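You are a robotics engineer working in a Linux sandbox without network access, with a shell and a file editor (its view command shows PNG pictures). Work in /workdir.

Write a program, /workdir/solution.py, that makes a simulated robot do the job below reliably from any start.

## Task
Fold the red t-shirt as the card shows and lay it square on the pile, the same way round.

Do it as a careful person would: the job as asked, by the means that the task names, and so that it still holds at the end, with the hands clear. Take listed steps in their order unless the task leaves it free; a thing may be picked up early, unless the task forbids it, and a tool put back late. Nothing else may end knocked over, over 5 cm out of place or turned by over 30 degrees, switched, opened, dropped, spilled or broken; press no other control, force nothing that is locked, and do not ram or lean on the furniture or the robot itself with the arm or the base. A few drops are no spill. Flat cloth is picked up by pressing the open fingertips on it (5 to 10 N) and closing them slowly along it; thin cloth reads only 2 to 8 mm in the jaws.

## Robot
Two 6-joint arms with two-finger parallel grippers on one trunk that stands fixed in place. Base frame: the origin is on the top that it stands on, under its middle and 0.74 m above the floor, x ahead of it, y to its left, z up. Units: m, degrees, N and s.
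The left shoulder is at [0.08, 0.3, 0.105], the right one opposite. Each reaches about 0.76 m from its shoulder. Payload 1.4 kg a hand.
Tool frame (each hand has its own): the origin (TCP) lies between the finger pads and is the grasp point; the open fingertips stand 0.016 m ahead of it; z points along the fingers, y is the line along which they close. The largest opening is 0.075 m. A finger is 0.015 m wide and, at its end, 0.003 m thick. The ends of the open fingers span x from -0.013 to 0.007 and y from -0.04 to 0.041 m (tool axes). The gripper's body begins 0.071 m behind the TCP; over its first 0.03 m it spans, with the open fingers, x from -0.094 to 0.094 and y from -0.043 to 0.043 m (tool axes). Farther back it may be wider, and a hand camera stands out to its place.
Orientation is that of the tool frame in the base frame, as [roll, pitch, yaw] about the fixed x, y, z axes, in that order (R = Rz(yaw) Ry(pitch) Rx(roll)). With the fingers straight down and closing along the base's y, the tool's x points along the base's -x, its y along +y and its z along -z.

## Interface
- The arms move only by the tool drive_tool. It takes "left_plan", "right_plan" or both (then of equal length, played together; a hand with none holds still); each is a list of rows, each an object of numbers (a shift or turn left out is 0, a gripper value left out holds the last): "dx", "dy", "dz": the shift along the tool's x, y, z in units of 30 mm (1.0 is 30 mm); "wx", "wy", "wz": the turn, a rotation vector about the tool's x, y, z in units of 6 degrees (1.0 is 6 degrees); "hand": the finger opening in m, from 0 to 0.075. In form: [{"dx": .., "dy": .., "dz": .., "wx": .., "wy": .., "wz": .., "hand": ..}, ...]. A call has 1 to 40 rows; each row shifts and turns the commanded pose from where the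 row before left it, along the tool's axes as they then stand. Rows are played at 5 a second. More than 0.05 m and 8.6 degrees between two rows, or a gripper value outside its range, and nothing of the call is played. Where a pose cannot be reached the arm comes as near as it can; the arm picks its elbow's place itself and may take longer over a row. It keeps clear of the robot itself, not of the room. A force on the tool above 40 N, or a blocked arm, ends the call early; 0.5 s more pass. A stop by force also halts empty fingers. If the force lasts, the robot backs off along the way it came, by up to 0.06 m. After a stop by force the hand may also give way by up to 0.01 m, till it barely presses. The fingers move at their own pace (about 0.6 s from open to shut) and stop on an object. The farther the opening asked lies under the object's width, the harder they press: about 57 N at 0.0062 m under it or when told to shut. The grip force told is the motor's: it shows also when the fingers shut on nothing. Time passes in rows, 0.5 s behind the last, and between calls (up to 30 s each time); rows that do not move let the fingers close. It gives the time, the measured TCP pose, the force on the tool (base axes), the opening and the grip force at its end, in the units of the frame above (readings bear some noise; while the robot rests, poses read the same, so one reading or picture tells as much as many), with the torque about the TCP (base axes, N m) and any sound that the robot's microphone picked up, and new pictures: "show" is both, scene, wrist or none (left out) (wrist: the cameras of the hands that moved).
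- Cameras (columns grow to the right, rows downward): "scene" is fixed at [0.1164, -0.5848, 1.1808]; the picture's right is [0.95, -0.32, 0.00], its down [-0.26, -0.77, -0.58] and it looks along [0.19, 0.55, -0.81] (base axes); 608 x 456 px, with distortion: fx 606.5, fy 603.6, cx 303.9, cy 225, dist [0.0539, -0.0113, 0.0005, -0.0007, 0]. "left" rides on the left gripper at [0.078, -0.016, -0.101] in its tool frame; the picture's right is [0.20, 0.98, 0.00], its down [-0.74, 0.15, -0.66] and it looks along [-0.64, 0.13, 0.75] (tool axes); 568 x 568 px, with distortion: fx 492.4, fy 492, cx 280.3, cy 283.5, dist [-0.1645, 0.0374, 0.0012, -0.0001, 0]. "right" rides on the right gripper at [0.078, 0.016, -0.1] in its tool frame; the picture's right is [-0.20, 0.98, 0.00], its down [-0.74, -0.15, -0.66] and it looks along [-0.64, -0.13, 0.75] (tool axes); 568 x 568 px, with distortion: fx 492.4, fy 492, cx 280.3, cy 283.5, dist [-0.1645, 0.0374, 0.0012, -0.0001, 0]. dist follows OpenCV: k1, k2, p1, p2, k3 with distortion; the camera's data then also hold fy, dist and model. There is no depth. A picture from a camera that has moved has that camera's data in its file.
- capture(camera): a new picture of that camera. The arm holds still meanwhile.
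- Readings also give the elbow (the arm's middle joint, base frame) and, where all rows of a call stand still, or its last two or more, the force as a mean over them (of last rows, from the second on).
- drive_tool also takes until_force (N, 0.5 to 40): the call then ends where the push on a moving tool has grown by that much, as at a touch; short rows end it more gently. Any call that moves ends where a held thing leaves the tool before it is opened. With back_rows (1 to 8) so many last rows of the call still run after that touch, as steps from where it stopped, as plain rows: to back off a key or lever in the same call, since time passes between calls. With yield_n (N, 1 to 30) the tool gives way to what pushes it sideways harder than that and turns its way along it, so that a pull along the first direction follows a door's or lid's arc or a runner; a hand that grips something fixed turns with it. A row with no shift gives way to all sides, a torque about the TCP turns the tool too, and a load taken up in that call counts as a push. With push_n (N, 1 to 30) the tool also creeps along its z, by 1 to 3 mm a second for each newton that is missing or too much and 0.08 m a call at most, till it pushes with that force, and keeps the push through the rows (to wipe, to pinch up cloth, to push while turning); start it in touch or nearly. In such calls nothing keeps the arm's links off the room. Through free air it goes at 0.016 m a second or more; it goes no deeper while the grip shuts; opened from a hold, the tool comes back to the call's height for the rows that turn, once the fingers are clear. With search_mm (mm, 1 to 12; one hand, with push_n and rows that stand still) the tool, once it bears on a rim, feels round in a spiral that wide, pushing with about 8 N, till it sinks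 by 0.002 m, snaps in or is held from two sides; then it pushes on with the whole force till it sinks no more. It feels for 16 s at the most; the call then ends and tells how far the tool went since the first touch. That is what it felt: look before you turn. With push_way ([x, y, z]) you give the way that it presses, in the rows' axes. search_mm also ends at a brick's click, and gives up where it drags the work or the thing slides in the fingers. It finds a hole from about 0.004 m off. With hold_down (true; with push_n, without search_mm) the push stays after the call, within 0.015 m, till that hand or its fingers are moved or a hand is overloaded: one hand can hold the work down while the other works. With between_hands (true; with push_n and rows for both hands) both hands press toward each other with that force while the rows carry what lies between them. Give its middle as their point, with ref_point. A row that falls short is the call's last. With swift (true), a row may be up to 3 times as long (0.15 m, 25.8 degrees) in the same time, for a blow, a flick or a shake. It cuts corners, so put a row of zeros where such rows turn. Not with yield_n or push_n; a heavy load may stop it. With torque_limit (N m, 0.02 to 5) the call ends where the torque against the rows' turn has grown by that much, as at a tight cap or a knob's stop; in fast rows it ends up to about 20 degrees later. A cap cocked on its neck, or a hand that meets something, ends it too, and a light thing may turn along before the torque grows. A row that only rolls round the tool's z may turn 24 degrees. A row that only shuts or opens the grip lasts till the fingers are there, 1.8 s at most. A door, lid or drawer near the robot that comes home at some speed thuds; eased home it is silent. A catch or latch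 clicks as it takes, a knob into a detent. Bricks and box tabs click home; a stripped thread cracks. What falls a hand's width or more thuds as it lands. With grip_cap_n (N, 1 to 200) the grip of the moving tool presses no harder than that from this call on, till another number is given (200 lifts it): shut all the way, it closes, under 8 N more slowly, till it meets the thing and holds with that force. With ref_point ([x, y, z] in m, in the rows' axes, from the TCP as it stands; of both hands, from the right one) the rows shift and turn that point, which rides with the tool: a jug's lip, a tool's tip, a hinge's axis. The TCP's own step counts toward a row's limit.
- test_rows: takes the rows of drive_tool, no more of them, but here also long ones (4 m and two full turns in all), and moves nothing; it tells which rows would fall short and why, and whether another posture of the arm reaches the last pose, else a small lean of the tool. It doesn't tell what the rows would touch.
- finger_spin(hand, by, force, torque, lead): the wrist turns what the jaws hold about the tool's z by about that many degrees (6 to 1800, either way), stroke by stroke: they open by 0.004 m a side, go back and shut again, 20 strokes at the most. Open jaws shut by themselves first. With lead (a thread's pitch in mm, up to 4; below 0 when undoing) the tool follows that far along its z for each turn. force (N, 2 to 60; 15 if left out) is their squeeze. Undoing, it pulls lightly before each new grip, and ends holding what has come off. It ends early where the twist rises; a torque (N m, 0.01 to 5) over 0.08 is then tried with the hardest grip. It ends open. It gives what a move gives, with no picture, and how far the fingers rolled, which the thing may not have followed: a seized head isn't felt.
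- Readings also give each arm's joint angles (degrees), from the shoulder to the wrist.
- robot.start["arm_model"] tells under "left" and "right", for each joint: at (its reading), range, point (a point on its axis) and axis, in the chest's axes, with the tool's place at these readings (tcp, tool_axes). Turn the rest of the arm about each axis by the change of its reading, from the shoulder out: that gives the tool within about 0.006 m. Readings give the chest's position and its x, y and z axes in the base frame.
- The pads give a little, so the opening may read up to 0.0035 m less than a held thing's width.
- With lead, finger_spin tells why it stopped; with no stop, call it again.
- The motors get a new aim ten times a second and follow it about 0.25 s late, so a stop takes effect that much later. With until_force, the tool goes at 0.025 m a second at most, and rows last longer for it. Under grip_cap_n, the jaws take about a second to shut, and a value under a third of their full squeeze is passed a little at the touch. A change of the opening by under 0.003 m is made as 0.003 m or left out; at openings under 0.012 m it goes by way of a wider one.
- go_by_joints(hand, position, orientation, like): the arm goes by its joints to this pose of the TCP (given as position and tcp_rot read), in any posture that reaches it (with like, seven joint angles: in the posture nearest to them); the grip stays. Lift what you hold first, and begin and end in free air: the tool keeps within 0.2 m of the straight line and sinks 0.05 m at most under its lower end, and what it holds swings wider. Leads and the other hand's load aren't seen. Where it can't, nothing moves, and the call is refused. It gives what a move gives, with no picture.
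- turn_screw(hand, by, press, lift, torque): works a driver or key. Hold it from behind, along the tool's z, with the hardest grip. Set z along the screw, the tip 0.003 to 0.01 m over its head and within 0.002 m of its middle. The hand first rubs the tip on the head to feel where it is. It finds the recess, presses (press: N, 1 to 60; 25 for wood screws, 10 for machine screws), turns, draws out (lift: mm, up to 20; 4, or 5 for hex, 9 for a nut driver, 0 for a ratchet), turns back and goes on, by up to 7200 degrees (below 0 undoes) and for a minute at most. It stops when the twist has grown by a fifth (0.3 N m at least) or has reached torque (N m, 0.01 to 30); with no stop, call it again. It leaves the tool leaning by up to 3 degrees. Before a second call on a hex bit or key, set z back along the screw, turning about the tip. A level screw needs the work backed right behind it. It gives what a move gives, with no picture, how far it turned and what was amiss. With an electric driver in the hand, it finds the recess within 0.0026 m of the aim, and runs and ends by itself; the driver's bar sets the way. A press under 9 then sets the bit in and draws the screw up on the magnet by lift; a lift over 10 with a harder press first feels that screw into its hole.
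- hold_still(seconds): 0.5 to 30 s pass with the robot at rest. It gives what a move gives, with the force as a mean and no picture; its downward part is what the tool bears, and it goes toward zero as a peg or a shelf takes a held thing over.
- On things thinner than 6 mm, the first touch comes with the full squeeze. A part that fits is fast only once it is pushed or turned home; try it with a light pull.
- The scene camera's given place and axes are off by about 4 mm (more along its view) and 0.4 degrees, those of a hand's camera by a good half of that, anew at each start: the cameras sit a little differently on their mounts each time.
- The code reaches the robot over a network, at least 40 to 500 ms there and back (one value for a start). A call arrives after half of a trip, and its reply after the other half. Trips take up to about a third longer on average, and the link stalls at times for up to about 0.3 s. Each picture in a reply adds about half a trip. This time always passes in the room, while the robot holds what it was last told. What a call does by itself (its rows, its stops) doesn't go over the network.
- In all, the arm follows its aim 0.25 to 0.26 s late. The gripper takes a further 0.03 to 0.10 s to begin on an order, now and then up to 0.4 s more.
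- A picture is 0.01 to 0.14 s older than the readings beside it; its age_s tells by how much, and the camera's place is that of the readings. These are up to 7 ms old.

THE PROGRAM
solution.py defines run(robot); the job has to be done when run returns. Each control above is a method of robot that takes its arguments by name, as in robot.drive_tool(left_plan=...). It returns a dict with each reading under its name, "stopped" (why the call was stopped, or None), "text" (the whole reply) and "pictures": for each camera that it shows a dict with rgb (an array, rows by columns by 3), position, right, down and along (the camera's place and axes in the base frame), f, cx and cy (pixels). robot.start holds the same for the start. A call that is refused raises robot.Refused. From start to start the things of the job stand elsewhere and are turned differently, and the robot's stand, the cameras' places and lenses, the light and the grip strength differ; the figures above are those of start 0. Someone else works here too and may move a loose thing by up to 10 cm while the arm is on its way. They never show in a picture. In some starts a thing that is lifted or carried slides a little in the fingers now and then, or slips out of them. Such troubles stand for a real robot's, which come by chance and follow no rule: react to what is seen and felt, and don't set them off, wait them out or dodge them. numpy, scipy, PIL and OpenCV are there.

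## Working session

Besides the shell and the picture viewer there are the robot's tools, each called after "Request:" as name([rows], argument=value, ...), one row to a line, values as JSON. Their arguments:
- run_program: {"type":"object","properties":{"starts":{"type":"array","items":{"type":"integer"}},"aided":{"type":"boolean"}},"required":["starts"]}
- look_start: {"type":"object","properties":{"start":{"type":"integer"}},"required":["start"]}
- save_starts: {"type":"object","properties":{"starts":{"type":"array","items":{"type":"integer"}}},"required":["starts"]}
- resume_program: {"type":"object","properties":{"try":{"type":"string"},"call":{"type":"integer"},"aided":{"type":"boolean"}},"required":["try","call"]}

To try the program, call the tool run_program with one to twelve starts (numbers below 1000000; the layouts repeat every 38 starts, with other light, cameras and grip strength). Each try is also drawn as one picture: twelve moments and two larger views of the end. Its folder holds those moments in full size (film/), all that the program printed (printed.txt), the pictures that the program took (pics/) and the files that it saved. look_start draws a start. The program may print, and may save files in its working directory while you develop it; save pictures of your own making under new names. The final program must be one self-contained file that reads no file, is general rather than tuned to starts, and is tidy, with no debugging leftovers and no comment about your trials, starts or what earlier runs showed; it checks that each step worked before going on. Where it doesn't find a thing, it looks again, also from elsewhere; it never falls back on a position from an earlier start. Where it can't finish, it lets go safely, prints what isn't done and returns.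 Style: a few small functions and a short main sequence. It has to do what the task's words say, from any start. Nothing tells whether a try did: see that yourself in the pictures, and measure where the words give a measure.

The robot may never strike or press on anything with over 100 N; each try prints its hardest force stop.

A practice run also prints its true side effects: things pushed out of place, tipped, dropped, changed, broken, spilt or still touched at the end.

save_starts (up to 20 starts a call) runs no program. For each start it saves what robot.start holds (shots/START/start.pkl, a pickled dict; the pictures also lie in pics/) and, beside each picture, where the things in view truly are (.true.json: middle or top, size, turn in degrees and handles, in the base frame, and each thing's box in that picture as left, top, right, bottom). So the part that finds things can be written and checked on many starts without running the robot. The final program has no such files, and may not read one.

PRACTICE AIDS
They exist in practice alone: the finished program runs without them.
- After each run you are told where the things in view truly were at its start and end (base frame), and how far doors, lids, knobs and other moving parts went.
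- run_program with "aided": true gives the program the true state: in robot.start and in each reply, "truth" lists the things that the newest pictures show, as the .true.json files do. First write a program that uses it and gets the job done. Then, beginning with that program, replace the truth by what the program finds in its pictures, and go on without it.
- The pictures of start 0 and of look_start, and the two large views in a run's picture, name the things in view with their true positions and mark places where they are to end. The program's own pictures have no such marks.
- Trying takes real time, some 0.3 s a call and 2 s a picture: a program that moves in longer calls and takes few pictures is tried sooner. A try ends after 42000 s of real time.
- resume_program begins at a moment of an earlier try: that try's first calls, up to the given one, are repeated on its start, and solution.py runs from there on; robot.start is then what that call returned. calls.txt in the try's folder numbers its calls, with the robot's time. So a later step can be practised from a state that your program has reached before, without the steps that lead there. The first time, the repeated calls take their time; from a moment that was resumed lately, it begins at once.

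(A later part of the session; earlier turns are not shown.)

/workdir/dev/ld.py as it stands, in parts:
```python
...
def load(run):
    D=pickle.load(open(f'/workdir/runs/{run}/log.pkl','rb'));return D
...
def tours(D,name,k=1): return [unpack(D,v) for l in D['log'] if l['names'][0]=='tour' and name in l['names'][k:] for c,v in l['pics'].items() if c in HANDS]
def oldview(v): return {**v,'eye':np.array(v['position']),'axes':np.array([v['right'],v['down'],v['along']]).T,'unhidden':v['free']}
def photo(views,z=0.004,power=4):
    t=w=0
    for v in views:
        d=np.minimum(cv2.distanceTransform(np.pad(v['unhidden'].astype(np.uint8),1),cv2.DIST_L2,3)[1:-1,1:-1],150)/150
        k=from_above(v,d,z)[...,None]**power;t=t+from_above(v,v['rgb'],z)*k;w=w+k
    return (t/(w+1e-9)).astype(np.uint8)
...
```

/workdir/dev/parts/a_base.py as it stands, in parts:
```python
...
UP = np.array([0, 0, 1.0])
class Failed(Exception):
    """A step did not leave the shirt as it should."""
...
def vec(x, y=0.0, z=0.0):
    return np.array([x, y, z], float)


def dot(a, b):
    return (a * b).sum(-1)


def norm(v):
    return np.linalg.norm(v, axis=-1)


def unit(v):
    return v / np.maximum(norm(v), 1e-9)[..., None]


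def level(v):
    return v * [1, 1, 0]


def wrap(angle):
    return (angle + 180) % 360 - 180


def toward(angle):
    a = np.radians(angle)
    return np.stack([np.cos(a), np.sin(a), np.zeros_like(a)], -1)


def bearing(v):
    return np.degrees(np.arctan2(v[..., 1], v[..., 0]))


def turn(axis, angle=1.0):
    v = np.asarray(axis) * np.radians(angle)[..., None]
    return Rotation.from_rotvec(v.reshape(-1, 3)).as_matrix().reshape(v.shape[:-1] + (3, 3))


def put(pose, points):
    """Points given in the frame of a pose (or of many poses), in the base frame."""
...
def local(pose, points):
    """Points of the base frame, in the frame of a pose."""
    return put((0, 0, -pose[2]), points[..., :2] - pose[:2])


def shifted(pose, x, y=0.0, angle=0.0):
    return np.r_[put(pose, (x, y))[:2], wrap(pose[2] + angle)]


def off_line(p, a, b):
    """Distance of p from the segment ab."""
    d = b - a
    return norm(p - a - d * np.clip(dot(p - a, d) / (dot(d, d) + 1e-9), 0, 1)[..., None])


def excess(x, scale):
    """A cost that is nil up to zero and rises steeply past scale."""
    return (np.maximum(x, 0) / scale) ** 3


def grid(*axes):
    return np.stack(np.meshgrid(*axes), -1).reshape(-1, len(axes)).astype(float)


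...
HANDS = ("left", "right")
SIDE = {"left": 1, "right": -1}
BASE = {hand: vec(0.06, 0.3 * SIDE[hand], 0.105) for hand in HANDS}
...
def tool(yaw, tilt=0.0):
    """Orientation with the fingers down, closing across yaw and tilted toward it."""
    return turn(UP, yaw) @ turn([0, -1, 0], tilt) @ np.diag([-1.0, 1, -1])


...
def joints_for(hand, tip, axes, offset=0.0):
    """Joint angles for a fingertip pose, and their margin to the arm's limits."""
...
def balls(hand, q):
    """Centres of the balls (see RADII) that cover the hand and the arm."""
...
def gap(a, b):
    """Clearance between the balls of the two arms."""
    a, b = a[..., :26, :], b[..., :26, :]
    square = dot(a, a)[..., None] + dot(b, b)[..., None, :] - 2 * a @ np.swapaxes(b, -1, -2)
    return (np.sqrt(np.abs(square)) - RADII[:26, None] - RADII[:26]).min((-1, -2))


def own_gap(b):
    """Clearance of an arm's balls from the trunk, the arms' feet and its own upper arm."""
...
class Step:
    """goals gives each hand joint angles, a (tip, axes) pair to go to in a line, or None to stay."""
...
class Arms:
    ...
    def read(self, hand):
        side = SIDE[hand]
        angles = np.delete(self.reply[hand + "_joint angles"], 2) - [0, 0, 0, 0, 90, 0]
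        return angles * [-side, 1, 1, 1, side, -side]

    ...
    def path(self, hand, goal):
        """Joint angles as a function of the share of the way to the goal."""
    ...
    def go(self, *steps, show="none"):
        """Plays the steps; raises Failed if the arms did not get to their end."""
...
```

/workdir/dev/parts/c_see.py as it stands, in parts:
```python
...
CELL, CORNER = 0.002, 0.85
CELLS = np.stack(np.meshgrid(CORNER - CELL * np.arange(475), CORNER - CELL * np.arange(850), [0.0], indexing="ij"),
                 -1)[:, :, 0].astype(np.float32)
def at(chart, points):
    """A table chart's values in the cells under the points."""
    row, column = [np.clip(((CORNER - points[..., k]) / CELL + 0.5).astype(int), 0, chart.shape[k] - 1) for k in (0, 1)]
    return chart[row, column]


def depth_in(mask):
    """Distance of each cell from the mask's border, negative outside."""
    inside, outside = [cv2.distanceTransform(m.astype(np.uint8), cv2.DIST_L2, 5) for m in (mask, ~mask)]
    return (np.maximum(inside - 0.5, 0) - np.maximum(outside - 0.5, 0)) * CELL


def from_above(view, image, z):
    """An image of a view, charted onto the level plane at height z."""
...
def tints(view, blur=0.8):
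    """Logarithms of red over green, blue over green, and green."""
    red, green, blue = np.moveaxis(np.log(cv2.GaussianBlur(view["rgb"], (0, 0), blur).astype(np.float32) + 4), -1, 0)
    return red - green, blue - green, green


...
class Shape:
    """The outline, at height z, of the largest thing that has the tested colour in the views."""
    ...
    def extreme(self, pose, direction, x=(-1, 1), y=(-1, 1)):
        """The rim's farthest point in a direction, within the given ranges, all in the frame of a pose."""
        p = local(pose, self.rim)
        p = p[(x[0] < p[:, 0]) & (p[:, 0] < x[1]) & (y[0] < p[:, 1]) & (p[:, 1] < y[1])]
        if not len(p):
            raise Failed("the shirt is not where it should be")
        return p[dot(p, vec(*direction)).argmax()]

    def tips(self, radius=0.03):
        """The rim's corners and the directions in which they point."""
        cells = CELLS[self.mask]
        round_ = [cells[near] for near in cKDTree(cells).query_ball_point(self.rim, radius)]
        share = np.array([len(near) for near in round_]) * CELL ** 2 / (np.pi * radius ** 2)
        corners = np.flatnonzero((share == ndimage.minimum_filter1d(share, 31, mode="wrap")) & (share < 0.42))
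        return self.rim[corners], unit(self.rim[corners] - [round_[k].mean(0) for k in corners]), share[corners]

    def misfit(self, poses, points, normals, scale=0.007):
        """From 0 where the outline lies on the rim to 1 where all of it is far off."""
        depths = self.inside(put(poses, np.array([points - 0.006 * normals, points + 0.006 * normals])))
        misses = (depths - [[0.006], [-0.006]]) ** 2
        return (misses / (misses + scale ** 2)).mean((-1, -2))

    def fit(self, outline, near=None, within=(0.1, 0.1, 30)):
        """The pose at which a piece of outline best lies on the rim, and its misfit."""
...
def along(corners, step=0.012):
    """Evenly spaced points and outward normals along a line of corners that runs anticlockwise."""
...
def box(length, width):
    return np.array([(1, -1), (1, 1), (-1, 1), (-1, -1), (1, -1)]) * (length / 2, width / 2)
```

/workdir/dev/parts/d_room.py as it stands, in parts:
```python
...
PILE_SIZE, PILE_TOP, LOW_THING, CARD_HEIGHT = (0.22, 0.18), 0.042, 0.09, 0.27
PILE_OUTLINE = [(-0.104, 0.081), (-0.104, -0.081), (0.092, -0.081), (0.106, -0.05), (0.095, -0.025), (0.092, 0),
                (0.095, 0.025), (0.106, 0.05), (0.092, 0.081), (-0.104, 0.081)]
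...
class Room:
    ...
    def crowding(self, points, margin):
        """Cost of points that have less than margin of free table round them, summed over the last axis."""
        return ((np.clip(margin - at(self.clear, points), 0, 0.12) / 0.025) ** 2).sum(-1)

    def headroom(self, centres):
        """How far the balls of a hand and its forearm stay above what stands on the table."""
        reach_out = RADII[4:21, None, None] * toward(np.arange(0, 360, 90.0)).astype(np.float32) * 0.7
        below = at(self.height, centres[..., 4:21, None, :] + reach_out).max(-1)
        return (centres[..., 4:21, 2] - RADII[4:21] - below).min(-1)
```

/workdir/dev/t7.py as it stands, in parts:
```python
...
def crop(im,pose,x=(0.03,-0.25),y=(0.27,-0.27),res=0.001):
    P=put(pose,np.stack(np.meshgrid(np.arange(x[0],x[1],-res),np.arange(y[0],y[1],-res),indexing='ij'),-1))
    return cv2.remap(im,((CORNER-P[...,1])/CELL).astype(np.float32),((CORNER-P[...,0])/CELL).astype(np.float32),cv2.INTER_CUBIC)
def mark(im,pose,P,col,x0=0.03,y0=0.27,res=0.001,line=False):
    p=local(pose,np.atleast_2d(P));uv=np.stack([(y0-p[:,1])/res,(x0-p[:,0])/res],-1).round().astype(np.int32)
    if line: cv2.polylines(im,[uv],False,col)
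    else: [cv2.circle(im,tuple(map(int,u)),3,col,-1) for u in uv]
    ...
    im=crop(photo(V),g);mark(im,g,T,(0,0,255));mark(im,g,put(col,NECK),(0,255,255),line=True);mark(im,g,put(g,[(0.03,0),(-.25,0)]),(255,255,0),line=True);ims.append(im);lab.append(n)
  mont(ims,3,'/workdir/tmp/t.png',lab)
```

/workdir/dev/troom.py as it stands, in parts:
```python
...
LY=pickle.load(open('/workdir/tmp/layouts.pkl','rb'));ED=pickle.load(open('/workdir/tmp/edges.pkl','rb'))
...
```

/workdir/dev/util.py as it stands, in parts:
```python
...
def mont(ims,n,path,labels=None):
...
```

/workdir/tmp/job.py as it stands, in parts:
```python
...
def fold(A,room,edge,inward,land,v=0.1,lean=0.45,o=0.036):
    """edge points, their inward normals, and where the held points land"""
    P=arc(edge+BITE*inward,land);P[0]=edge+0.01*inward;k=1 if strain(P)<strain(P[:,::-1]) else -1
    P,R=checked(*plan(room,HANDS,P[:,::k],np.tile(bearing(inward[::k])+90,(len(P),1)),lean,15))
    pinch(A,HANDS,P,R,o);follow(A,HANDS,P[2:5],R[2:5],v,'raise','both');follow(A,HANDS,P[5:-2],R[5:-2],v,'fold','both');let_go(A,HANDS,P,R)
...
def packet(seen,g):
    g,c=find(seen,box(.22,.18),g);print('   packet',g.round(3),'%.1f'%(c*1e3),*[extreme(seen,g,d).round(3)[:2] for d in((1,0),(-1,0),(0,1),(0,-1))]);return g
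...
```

```bash
cd /workdir/dev; cat > parts/e_plan.py <<'E'
# ---------------------------------------------------------------------------------------------------- planning

HOVER = 0.16
LEANS = grid(np.arange(-40, 100, 8), np.arange(-36, 37, 12))


@dataclass
class Path:
    """Tips and axes of the hands: above the cloth, on it, along their way, and twice on leaving it."""
    hands: tuple
    tips: np.ndarray
    axes: np.ndarray
    spins: list
    cost: np.ndarray

    def step(self, k, lift=0.0, width=None, **options):
        tips = narrowed(self.tips[k], width) if width else self.tips[k]
        return Step(dict(zip(self.hands, zip(tips + lift * UP, self.axes[k]))), **options)

    def steps(self, first, last, speed, spin=60, press=0):
        return [self.step(k, speed=speed, spin=spin, press=press) for k in range(len(self.tips))[first:last]]


def narrowed(pairs, width):
    middle = pairs.mean(-2, keepdims=True)
    return middle + unit(pairs - middle) * width / 2


def heading(pairs):
    """For each of a row of pairs of points, the direction from the second to the first."""
    return np.unwrap(bearing(pairs[:, 0] - pairs[:, 1]), period=360)[:, None]


def nearer_hand(point):
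    return "left" if point[1] > 0 else "right"


def stretch(hand, points):
    """Rough cost of a hand being too far out, too near its foot or behind the trunk."""
    foot, flat, z = BASE[hand][:2], points[..., :2], np.minimum(points[..., 2], 0.2)
    return (excess(norm(flat - foot) - 0.45 - z / 2, 0.075) + excess(0.2 + z / 4 - norm(flat - foot), 0.03)
            + excess(0.16 - off_line(np.zeros(2), foot, flat), 0.03))


def strain(pairs):
    """Rough cost of the worst of a row of (left, right) places of the hands."""
    left, right, a, b = level(pairs[..., 0, :]), level(pairs[..., 1, :]), level(BASE["left"]), level(BASE["right"])

    def parts(p, q, r, s):
        return np.cross(q - p, r - p)[..., 2] * np.cross(q - p, s - p)[..., 2] < 0

    apart = np.minimum(off_line(left, b, right), off_line(right, a, left))
    return (stretch("left", pairs[..., 0, :]) + stretch("right", pairs[..., 1, :])
            + excess(np.minimum(0.22, norm(left - right)) - apart, 0.035)
            + 50 * (parts(a, left, b, right) & parts(b, right, a, left))).max(-1)


def least_strain(pairs):
    return np.minimum(strain(pairs), strain(pairs[..., ::-1, :]))


def left_first(pairs):
    """The slice that gives each hand the points of a row of pairs that suit it."""
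    return slice(None, None, 1 if strain(pairs) < strain(pairs[:, ::-1]) else -1)


def rated(room, hand, tips, axes):
    """Joint angles and balls for poses, and the cost of their being near a limit, the robot or the room."""
    q, margin = joints_for(hand, tips, axes)
    centres = balls(hand, q)
    return q, centres, (excess(12 - margin, 5) + excess(0.03 - own_gap(centres), 0.012)
                        + np.minimum(excess(0.025 - room.headroom(centres), 0.01), 60))


def postures(room, hand, tips, yaw, wish, spins):
    """Axes, balls, cost and roll for each spin of the fingers, each point of a path and each lean of the hand."""
    out = np.unwrap(bearing(tips - BASE[hand]), period=360)
    wanted = np.unwrap(yaw, period=360) - out
    wanted = wrap(wanted[1] + spins[:, None]) + wanted - wanted[1]
    roll = np.clip(wanted, -105, 105)
    leans = toward(out - 90)[:, None] * LEANS[:, :1] + toward(out)[:, None] * LEANS[:, 1:]
    axes = turn(leans) @ tool(out + roll)[:, :, None]
    axes[:, 1] = tool(yaw[1] + spins[:, None], np.linspace(-44, 44, len(LEANS)))
    q, centres, cost = rated(room, hand, tips[:, None], axes)
    care = np.where(tips[:, 2] < 0.1, 4, 0.5) + 8 * (np.arange(len(tips)) == 1)
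    cost += (1 - dot(axes[..., 2], wish[:, None])) * care[:, None]
    cost += ((wanted - roll) ** 2 * care / 4000 + (wrap(2 * spins[:, None]) / 60) ** 2 / len(tips))[..., None]
    return axes, centres, cost, q[..., 5]


def smoothest(axes, cost, roll):
    """Indices of the spin and of the leans that make the cheapest smooth path."""
    fingers, total, back = axes[..., 2], cost[:, 0], []
    for k in range(1, cost.shape[1]):
        bend = np.abs(1 - fingers[:, k] @ np.swapaxes(fingers[:, k - 1], 1, 2))
        ways = total[:, None] + 20 * bend ** 1.5 + 100 * (np.abs(roll[:, k, :, None] - roll[:, k - 1, None]) > 120)
        back.append(ways.argmin(-1))
        total = ways.min(-1) + cost[:, k]
    spin, *leans = np.unravel_index(total.argmin(), total.shape)
    for best in back[::-1]:
        leans.insert(0, best[spin, leans[0]])
    return spin, np.arange(len(leans)), leans


def clash(a, b):
    return excess(0.03 - gap(a, b), 0.012)


def plan(room, hands, tips, yaw, lean=0.45, slack=15, spins=None):
    """Finds the hands' orientations along tips (point, hand), which begin on the cloth and end where it is let go.

    The fingers close across yaw, give or take slack, and at the end they lean back toward where they came from.
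    """
    back = lean * unit(level(tips[-1] - tips[-2]))
    out = tips[-1] + 0.03 * unit(UP + back) + 0.006 * unit(back)
    yaw = np.pad(yaw + 0 * tips[..., 0], ((1, 2), (0, 0)), "edge")
    tips = np.r_[[level(tips[0]) + HOVER * UP], tips, [out, out + 0.11 * UP]]
    inward = level(tips[:, ::-1] - tips)
    wish = unit(inward) * np.clip((0.24 - norm(inward)) * 3.5, 0, 0.45)[..., None] - UP
    wish[-4:-1] -= back
    spins = spins or [grid(np.arange(-slack, slack + 1, 15), [0, 180]).sum(1)] * len(hands)
    axes, centres, cost, roll = zip(*[postures(room, hand, tips[:, i], yaw[:, i], unit(wish[:, i]), spins[i])
                                      for i, hand in enumerate(hands)])
    picks, total = list(map(smoothest, axes, cost, roll)), 0
    for i in (0, 1, 0) * (len(hands) - 1):
        other = centres[1 - i][picks[1 - i]]
        if clash(centres[i][picks[i]], other).sum() > 0.1:
            picks[i] = smoothest(axes[i], cost[i] + clash(centres[i], other[:, None]), roll[i])
        total = clash(centres[i][picks[i]], other)
    return Path(hands, tips, np.stack([a[pick] for a, pick in zip(axes, picks)], 1),
                [s[[pick[0]]] for s, pick in zip(spins, picks)], total + sum(c[pick] for c, pick in zip(cost, picks)))


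def view_postures(room, hand, target, count):
    """Joint angles from which a hand's camera looks down on the target from different sides."""
    slant, side, spin, far = grid(np.arange(0, 57, 8), np.arange(0, 360, 30), np.arange(0, 360, 15), [0.35, 0.4]).T
    mount, ray = vec(0.081, -0.016 * SIDE[hand], -0.117), unit(vec(-0.45, 0.1 * SIDE[hand], 0.88))
    axes = turn(toward(side), slant) @ tool(spin) @ turn(unit(np.cross(ray, UP)), np.degrees(np.arccos(ray[2])))
    eyes = target - far[:, None] * (axes @ ray)
    tips = eyes - axes @ mount
    q, _, cost = rated(room, hand, tips, axes)
    cost += slant / 10 + 15 * (0.4 - far) + excess(HOVER - tips[:, 2], 0.02)
    chosen = []
    for _ in range(count):
        chosen.append(cost.argmin())
        cost += 4 * np.exp(-(norm(eyes - eyes[chosen[-1]]) / 0.12) ** 2)
    return q[chosen]


E
cat > parts/f_shirt.py <<'E'
# ------------------------------------------------------------------------------------------- the shirt's shapes

# Length, half the body's width, half the folded width, and how much cloth a pinch at an edge takes.
LENGTH, BODY, STRIP, BITE = 0.44, 0.155, 0.09, 0.022
NECK = [(-0.05, -0.14), (-0.012, -0.058), (0, -0.05), (-0.008, 0), (0, 0.05), (-0.012, 0.058), (-0.05, 0.14)]
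HALF_FOLDED = [(-0.19, -0.14), (-0.197, -0.18), (-0.115, -0.225), *NECK[:-1], (-0.03, STRIP),
               (-LENGTH, STRIP), (-LENGTH, -0.135), (-0.19, -0.14)]


def sided(outline, side):
    """An outline of a shirt whose left side (1) is folded in, for either side."""
    return (np.array(outline) * [1, side])[::side]


def end_of(depth, half_width):
    """The outline of a square end at the origin, with its two sides."""
    return [(depth, half_width), (0, half_width), (0, -half_width), (depth, -half_width)]


def shows_print(shirt):
    return shirt.holes.sum() * CELL ** 2 > 0.001


def flat_frames(shirt):
    """Poses of the hem and of the collar of a shirt that lies spread out, or None if it doesn't."""
    hem, miss = shirt.fit(end_of(0.17, BODY))
    length = shirt.extreme(hem, (1, 0), y=(-0.08, 0.08))[0]
    collar, neck_miss = shirt.fit(NECK, shifted(hem, length), (0.012, 0.03, 10))
    if miss < 0.4 and neck_miss < 0.5 and 0.37 < length < 0.47:
        return hem, shifted(collar, 0, -local(hem, collar)[1] / 2)
    return None


def half_frames(shirt, side):
    """A half-folded shirt's pose, going by its folded edge, and the pose of its collar."""
    pose, miss = shirt.fit(sided(HALF_FOLDED, side))
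    if miss > 0.55:
        raise Failed("the first side is not folded in straight")
    pose = shirt.fit(sided([(-0.04, STRIP), (-LENGTH, STRIP), (-LENGTH, 0)], side), pose, (0.02, 0.02, 5))[0]
    top = shirt.extreme(pose, (1, 0), y=(-0.08, 0.08))[0]
    return pose, shirt.fit(sided(NECK[:-1], side), shifted(pose, top), (0.012, 0.035, 12))[0]


def packet_frame(shirt, angle):
    """Pose and size of a folded shirt whose collar points roughly along angle."""
    pose, size = np.r_[shirt.centre[:2], angle], PILE_SIZE
    for within in (30, 6):
        pose, miss = shirt.fit(box(*size), pose, (0.015, 0.015, within))
        low, high = np.percentile(local(pose, CELLS[shirt.mask])[:, :2], [2, 98], axis=0)
        pose, size = shifted(pose, *(low + high) / 2), (high - low) / 0.96
    if miss > 0.6 or np.abs(size - PILE_SIZE).max() > 0.04:
        raise Failed("the folded shirt is not square or not of the pile's size")
    return pose, size


def collar_marks(pile, pose):
    """How strongly dark seams show where the collar of a folded shirt at this pose would be."""
    patch, total = put(pose, grid(np.arange(0.04, 0.08, CELL), np.arange(-0.045, 0.045, CELL))), 0
    for view in pile.views:
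        seams = np.abs(tints(view, 2)[2] - tints(view, 7)[2]) * view["unhidden"]
        total = total + at(from_above(view, np.dstack([seams, view["unhidden"]]), PILE_TOP), patch).sum(0)
    return total[0] / (total[1] + 1)


def pile_frame(pile):
    pose = pile.fit(PILE_OUTLINE)[0]
    pose = max(pose, shifted(pose, 0, 0, 180), key=lambda way: collar_marks(pile, way))
    pose, miss = pile.fit(PILE_OUTLINE, pose, (0.015, 0.015, 8))
    if miss > 0.5:
        raise Failed("the pile was not made out")
    return pose


# ------------------------------------------------------------------------------------------- where to work on it

PLACES = grid(np.arange(0.1, 0.56, 0.015), np.arange(-0.39, 0.4, 0.015), np.arange(-180, 180, 7.5))
CLIMB_GAP = 0.04


def arc(start, end):
    """The way of points that are folded over from start to end."""
    t = np.linspace(0, np.pi, 7)[:, None, None]
    rise = 0.42 * norm(end - start)[:, None] * np.sin(t)
    return start + (end - start) * (t / (2 * np.pi) + (1 - np.cos(t)) / 4) + rise * UP


def laying(length, pleat=0.0):
    """Distance from its end point, and height, along the way of a hand that lays down a hanging cloth."""
    far, near = length - pleat + 0.05, 0.1 + pleat / 2
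    slope = [(near, length - 0.9 * (far - near)), (near - 0.02, 0.06)] if pleat else [(far - 0.55 * length, 0.45 * length)]
    between = ((far + slope[0][0]) / 2, (length + slope[0][1]) / 2 - 0.005)
    return np.array([(far, length + 0.06), (far, length - 0.015), between, *slope, (0.04, 0.03), (0, 0.007)])


def laying_back(end, length, width, pleat=0.0):
    """The (left, right) places of hands that lay a cloth down along -x."""
    return np.array([[(end + x, y, z) for y in (width / 2, -width / 2)] for x, z in laying(length, pleat)])


def laying_sideways(side):
    """The (left, right) places of hands that lay a shirt down by the line of its first fold."""
    way = laying(STRIP + 0.24)
    way[0, 1] -= 0.03
    ends = (-0.017 - BITE, BITE - LENGTH)[::side]
    return np.array([[(x, side * (STRIP - y), z) for x in ends] for y, z in way])


def on_trunk(x, half_width):
    """For all places, the cost of a rectangle of cloth being near the trunk."""
    trunk = put(PLACES * [0, 0, -1], (0, 0)) - dot(turn(UP, -PLACES[:, 2]), level(PLACES)[:, None])
    return excess(0.08 - norm(trunk - np.clip(trunk, (x[0], -half_width, 0), (x[1], half_width, 0))), 0.015)


def cheapest(room, rough, moves):
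    """The best of all places and its cost. The hands' moves there are planned for those of least rough cost."""
    guess, found = rough.copy(), []
    for _ in range(8):
        k, extra = guess.argmin(), 0
        for tips, yaw in moves:
            tips = put(PLACES[k], tips)
            extra += 0.3 * plan(room, HANDS, tips[:, left_first(tips)], PLACES[k, 2] + yaw).cost.sum()
        found.append((rough[k] + extra, k))
        apart = np.hypot(norm(PLACES[:, :2] - PLACES[k, :2]) / 0.04, wrap(PLACES[:, 2] - PLACES[k, 2]) / 12)
        guess = np.maximum(guess, rough + (extra + 1) * np.exp(-apart ** 2))
    return PLACES[min(found)[1]], min(found)[0]


def strip_place(room, side):
    """Where to lay the shirt with this side folded in, so that the other folds can be made there."""
    lay, outline = laying_sideways(side), along(sided(HALF_FOLDED, side), 0.11)[0]
    edge = np.array([(0.015 - LENGTH, -side * (BODY - 0.012), 0), (-0.125, -side * 0.225, 0)])
    hem = np.array([(0.012 - LENGTH, y, 0) for y in (0.072, -0.072)])
    second, last = arc(edge, edge * [1, -1, 1] - vec(0, 2 * side * STRIP)), arc(hem, hem * [0, 1, 1] + (-0.03, 0, 0.018))
    rough = (2 * room.crowding(put(PLACES, outline), 0.02) + 6 * room.crowding(put(PLACES, edge), 0.04)
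             + on_trunk((-LENGTH, 0), STRIP) + strain(put(PLACES, lay[[0, -2, -1]]))
             + least_strain(put(PLACES, second[[0, -1]])) + 0.4 * least_strain(put(PLACES, last[::3])))
    return cheapest(room, rough, [(last, 90)])


def first_grips(hem, collar, side):
    """The (left, right) points on the line of the first fold."""
    return np.stack([put(collar, (-0.03, -side * (STRIP + 0.005))), put(hem, (0, -side * STRIP))][::side], -2)


def flat_lay(room, strips):
    """The hands' way to lay the shirt flat by its hem, with a pleat where the table is short."""
    found = []
    for pleat in (0.08, 0.13):
        hem = pleat - LENGTH
        lay, outline = laying_back(hem + BITE, LENGTH - BITE, 0.26, pleat), [*NECK[::2], (hem, BODY), (hem, -BODY)]
        hems = np.c_[put(PLACES, (hem + 0.012, 0))[:, :2], PLACES[:, 2]]
        grips = {side: first_grips(hems, PLACES, side) for side in strips}
        onward = [strips[s][1] + 2 * strain(grips[s][:, None]) + room.crowding(grips[s], 0.06) for s in strips]
        rough = (strain(put(PLACES, lay[[0, -2, -1]])) + on_trunk((hem, 0), BODY) + 20 * pleat + np.min(onward, 0)
                 + 0.5 * room.crowding(put(PLACES, outline), 0.02)
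                 + 0.1 * room.crowding(put(PLACES, [(-0.15, 0.22), (-0.15, -0.22)]), 0))
        place, cost = cheapest(room, rough, [(lay[[-1, -2, -1]], 90)])
        found.append((cost, put(place, lay)))
    return min(found, key=lambda option: option[0])[1]


def open_lay(room):
    """The hands' way to lay the shirt down by its cuffs, so that they can reach its hem afterwards."""
    lay, hem = laying_back(-0.28, 0.28, 0.44), put(PLACES, [(0, BODY), (0, -BODY)])
    lay[0, :, 2] = 0.4
    rough = (strain(put(PLACES, lay[[0, -2, -1]])) + on_trunk((-0.28, 0), 0.22)
             + room.crowding(hem, 0.07) + 2 * least_strain(hem[:, None]) + 3 * room.crowding(put(PLACES, lay[-1]), 0.05)
             + room.crowding(put(PLACES, grid([-0.056, -0.14, -0.224], [-0.15, -0.05, 0.05, 0.15])), 0))
    return put(cheapest(room, rough, [(lay[[-1, -2, -1]], 90)])[0], lay)


def packet_crowding(room, poses, margin=0.02):
    return room.crowding(put(poses, grid([-0.5, 0, 0.5], [-0.5, 0, 0.5]) * PILE_SIZE), margin)


def flip_places(room, packet):
    """Where the packet is to lie before and after it is turned over."""
    x, y, angle = grid(np.arange(0.3, 0.4, 0.015), np.arange(-0.15, 0.16, 0.025), [-160, 160]).T
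    starts, ends = np.c_[x - 0.08, y, angle], np.c_[x, y, 0 * x]
    cost = (packet_crowding(room, starts) + packet_crowding(room, ends + (0.015, 0, 0)) + ((x - 0.39) / 0.05) ** 2
            + (y / 0.12) ** 2 + 5 * norm(starts[:, :2] - packet[:2]) + np.abs(wrap(angle - packet[2])) / 90)
    return starts[cost.argmin()], ends[cost.argmin()]


def half_size(size, direction):
    """Half a packet's extent along one of its four directions."""
    return np.abs(toward(direction)[..., :2]) @ size / 2


def climb_start(room):
    """The packet's place beside the pile, and the direction (in the pile's frame) in which that lies."""
    direction, aside = grid([90, -90, 0, 180], np.arange(-0.08, 0.081, 0.01)).T
    far = 2 * half_size(PILE_SIZE, direction) + CLIMB_GAP
    places = put(room.pile, toward(direction) * far[:, None] + toward(direction + 90) * aside[:, None])
    starts, hand = np.c_[places[:, :2], room.pile[2] + 0 * far], nearer_hand(room.pile)
    cost = (packet_crowding(room, starts) + stretch(hand, places) + (aside / 0.02) ** 2
            + 10 * (direction == 0) + 30 * (direction == 180))
    return starts[cost.argmin()], direction[cost.argmin()]


def slide_way(room, start, goal):
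    """Poses by which a packet gets to the goal without brushing anything."""
    change = np.r_[(goal - start)[:2], wrap(goal[2] - start[2])]
    vias = grid(np.arange(-0.12, 0.13, 0.02), np.arange(-0.12, 0.13, 0.02), [0, 0.5, 1])
    vias = np.c_[vias[:, :2] + change[:2] / 2, vias[:, 2] * change[2]][:, None]
    share = np.linspace(0, 1, 5)[1:, None]
    ways = start + np.concatenate([0 * vias, vias * share, vias + (change - vias) * share], 1)
    effort = ((np.diff(ways, axis=1) * [30, 30, 0.03]) ** 2).sum((1, 2))
    return ways[(packet_crowding(room, ways).sum(1) + effort).argmin()]


E
cat > t9.py <<'E'
from ld import *
for n in (50,57,39,66,69,42,47,58,49,64,72,16,11,34,26,3,7,13,8):
    if n>38: D=load(f'022_start{n}');V=tours(D,'calibrate');V=V[:3]+V[10:13]
    else: V=[oldview(v) for v in pickle.load(open(f'/workdir/tmp/cal{n}.pkl','rb'))];V=V[:3]+V[12:15]
    s=Shape(V,is_red,.004,.1);P,O,sh=s.tips();t=troom.LY[n%38]['red t-shirt'];K=np.array(t['own_corners'][2:]+[t['neck']])
    tail=[-at(depth_in(s.depth>r),P)-r for r in(.035,.05)];d=norm(level(P[:,None]-K));name=['LRN'[k] if x<.045 else 'o' for k,x in zip(d.argmin(1),d.min(1))]
    D2=norm(P[:,None]-P);pairs=sorted([(-D2[i,j],name[i]+name[j]) for i in range(len(P)) for j in range(i)])[:4]
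    print(n,'area %.3f'%(s.mask.sum()*CELL**2),*['%s%d/%d/%d'%(a,b*1e3,c*1e3,e*100) for a,b,c,e in sorted(zip(name,*tail,sh))],'|',*['%s%d'%(b,-a*1e3) for a,b in pairs])
E
python3 t9.py
```

```text
50 area 0.029 L22/26/32 N7/24/39 N19/40/33 R12/23/32 o3/8/40 o9/12/36 | RN236 RN218 oN204 RL198
57 area 0.029 L19/22/32 N21/36/35 R13/22/32 o4/9/40 o4/9/40 o4/7/39 | RN236 oN204 RL199 oN169
39 area 0.028 L19/23/33 N15/33/36 N16/36/37 R14/22/32 R16/24/32 o1/7/39 o3/4/39 o6/11/39 o6/12/39 o10/9/41 | RN227 RN227 RN216 RN215
66 area 0.028 L20/26/32 N25/46/31 R15/22/33 o2/6/40 o6/6/36 o10/13/36 | RN232 oN203 oL201 RL198
69 area 0.027 L17/23/30 N33/44/29 o4/8/40 o5/8/40 o6/9/38 o17/22/31 | oN234 oN205 oN202 oL199
42 area 0.028 L6/10/39 L18/23/31 N20/40/29 R13/21/32 o1/6/41 o4/5/39 | RN234 oN203 RL198 oL183
47 area 0.027 L19/23/29 N7/18/34 N9/18/35 o6/9/40 o7/12/38 o15/23/32 | oN217 oL202 oN193 oN187
58 area 0.028 L5/9/38 L19/24/29 N29/35/31 N36/41/29 R13/21/32 o6/11/40 | RN231 RN213 oN201 RL196
49 area 0.029 L5/8/41 N43/48/31 N44/49/32 R16/23/33 o12/19/32 o24/27/17 | NR232 No212 RN212 oN209
64 area 0.025 N42/47/32 N45/53/33 R16/24/31 o13/20/31 o14/21/31 o19/27/27 | NR230 RN213 No208 No207
72 area 0.028 L19/26/37 N43/48/30 N44/51/30 o8/14/34 o13/21/32 o14/22/32 o28/33/25 | No234 No233 oN215 oN214
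16 area 0.028 L3/10/39 L18/24/31 L18/24/31 N27/33/34 N39/45/29 R12/19/32 o7/11/38 | RN223 RN214 oN203 RL196
11 area 0.030 L6/7/39 N38/46/30 N40/45/31 o12/19/32 o18/23/32 o18/23/32 o24/28/17 | oN236 oN235 oN216 oN216
34 area 0.028 L18/25/38 L19/26/38 N40/46/29 N43/50/30 o7/12/34 o13/20/33 o14/20/33 o31/36/24 o32/36/24 | No235 No234 oN216 oN216
26 area 0.026 N41/47/32 N44/52/32 R16/23/33 R16/23/33 o13/20/30 o22/30/27 | NR232 NR231 RN213 RN212
3 area 0.027 L6/11/37 L7/11/37 L19/24/31 N36/39/29 N43/48/29 o7/11/37 o13/19/33 | oN232 oN212 No203 No199
7 area 0.027 L6/11/35 L17/21/34 N33/43/32 N39/52/33 R13/22/32 o2/6/40 | RN231 RN215 oN201 oN200
13 area 0.029 L16/20/35 N10/32/39 N14/38/38 o1/3/41 o5/9/39 o5/9/39 o5/10/39 o13/21/31 | oN232 oN214 oN203 oN202
8 area 0.027 L7/12/36 L17/21/31 N36/48/29 R14/23/32 o4/8/40 | RN235 oN205 RL197 LN165
```

```bash
cd /workdir/dev; python3 - <<'E'
s=open('parts/c_see.py').read()
old=s[s.index('    def tips('):s.index('    def misfit(')]
new='''    def tips(self, radius=0.03):
        """The rim's corners and the directions in which they point."""
        cells = CELLS[self.mask]
        round_ = [cells[near] for near in cKDTree(cells).query_ball_point(self.rim, radius)]
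        share = np.array([len(near) for near in round_]) * CELL ** 2 / (np.pi * radius ** 2)
        share = ndimage.gaussian_filter1d(share, 2, mode="wrap")
        corners = np.flatnonzero((share == ndimage.minimum_filter1d(share, 31, mode="wrap")) & (share < 0.42))
        return self.rim[corners], unit(self.rim[corners] - [round_[k].mean(0) for k in corners]), share[corners]

'''
open('parts/c_see.py','w').write(s.replace(old,new))
E
cat > t9.py <<'E'
from ld import *
from t7 import crop,mark
ims=[];lab=[]
for n in (50,57,39,66,69,42,47,58,49,64,72,16,11,34,26,3,7,13):
    if n>38: D=load(f'022_start{n}');V=tours(D,'calibrate');V=V[:3]+V[10:13]
    else: V=[oldview(v) for v in pickle.load(open(f'/workdir/tmp/cal{n}.pkl','rb'))];V=V[:3]+V[12:15]
    s=Shape(V,is_red,.004,.1);P,O,sh=s.tips();t=troom.LY[n%38]['red t-shirt'];K=np.array(t['own_corners']+[t['neck']]);g=np.r_[s.centre[:2],bearing(K[4]-s.centre)]
    im=crop(photo(V,.01),g,(.15,-.15),(.15,-.15));m=lambda P,c,**k:mark(im,g,P,c,.15,.15,**k);m(s.rim,(255,255,255),line=True);m(K[:2],(0,255,0));m(K[2:4],(0,0,255));m(K[4],(255,0,255));m(P,(255,255,0))
    tail=-at(depth_in(s.depth>.05),P)-.05
    for p,a,b in zip(local(g,P),tail,sh): cv2.putText(im,'%d/%d'%(a*1e3,b*100),(int(np.clip((.15-p[1])*1e3-15,0,255)),int((.15-p[0])*1e3-6)),0,.4,(0,0,0),1)
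    ims.append(im);lab.append(n)
mont(ims,6,'/workdir/tmp/t.png',lab)
E
python3 t9.py
```

```text
(no output)
```

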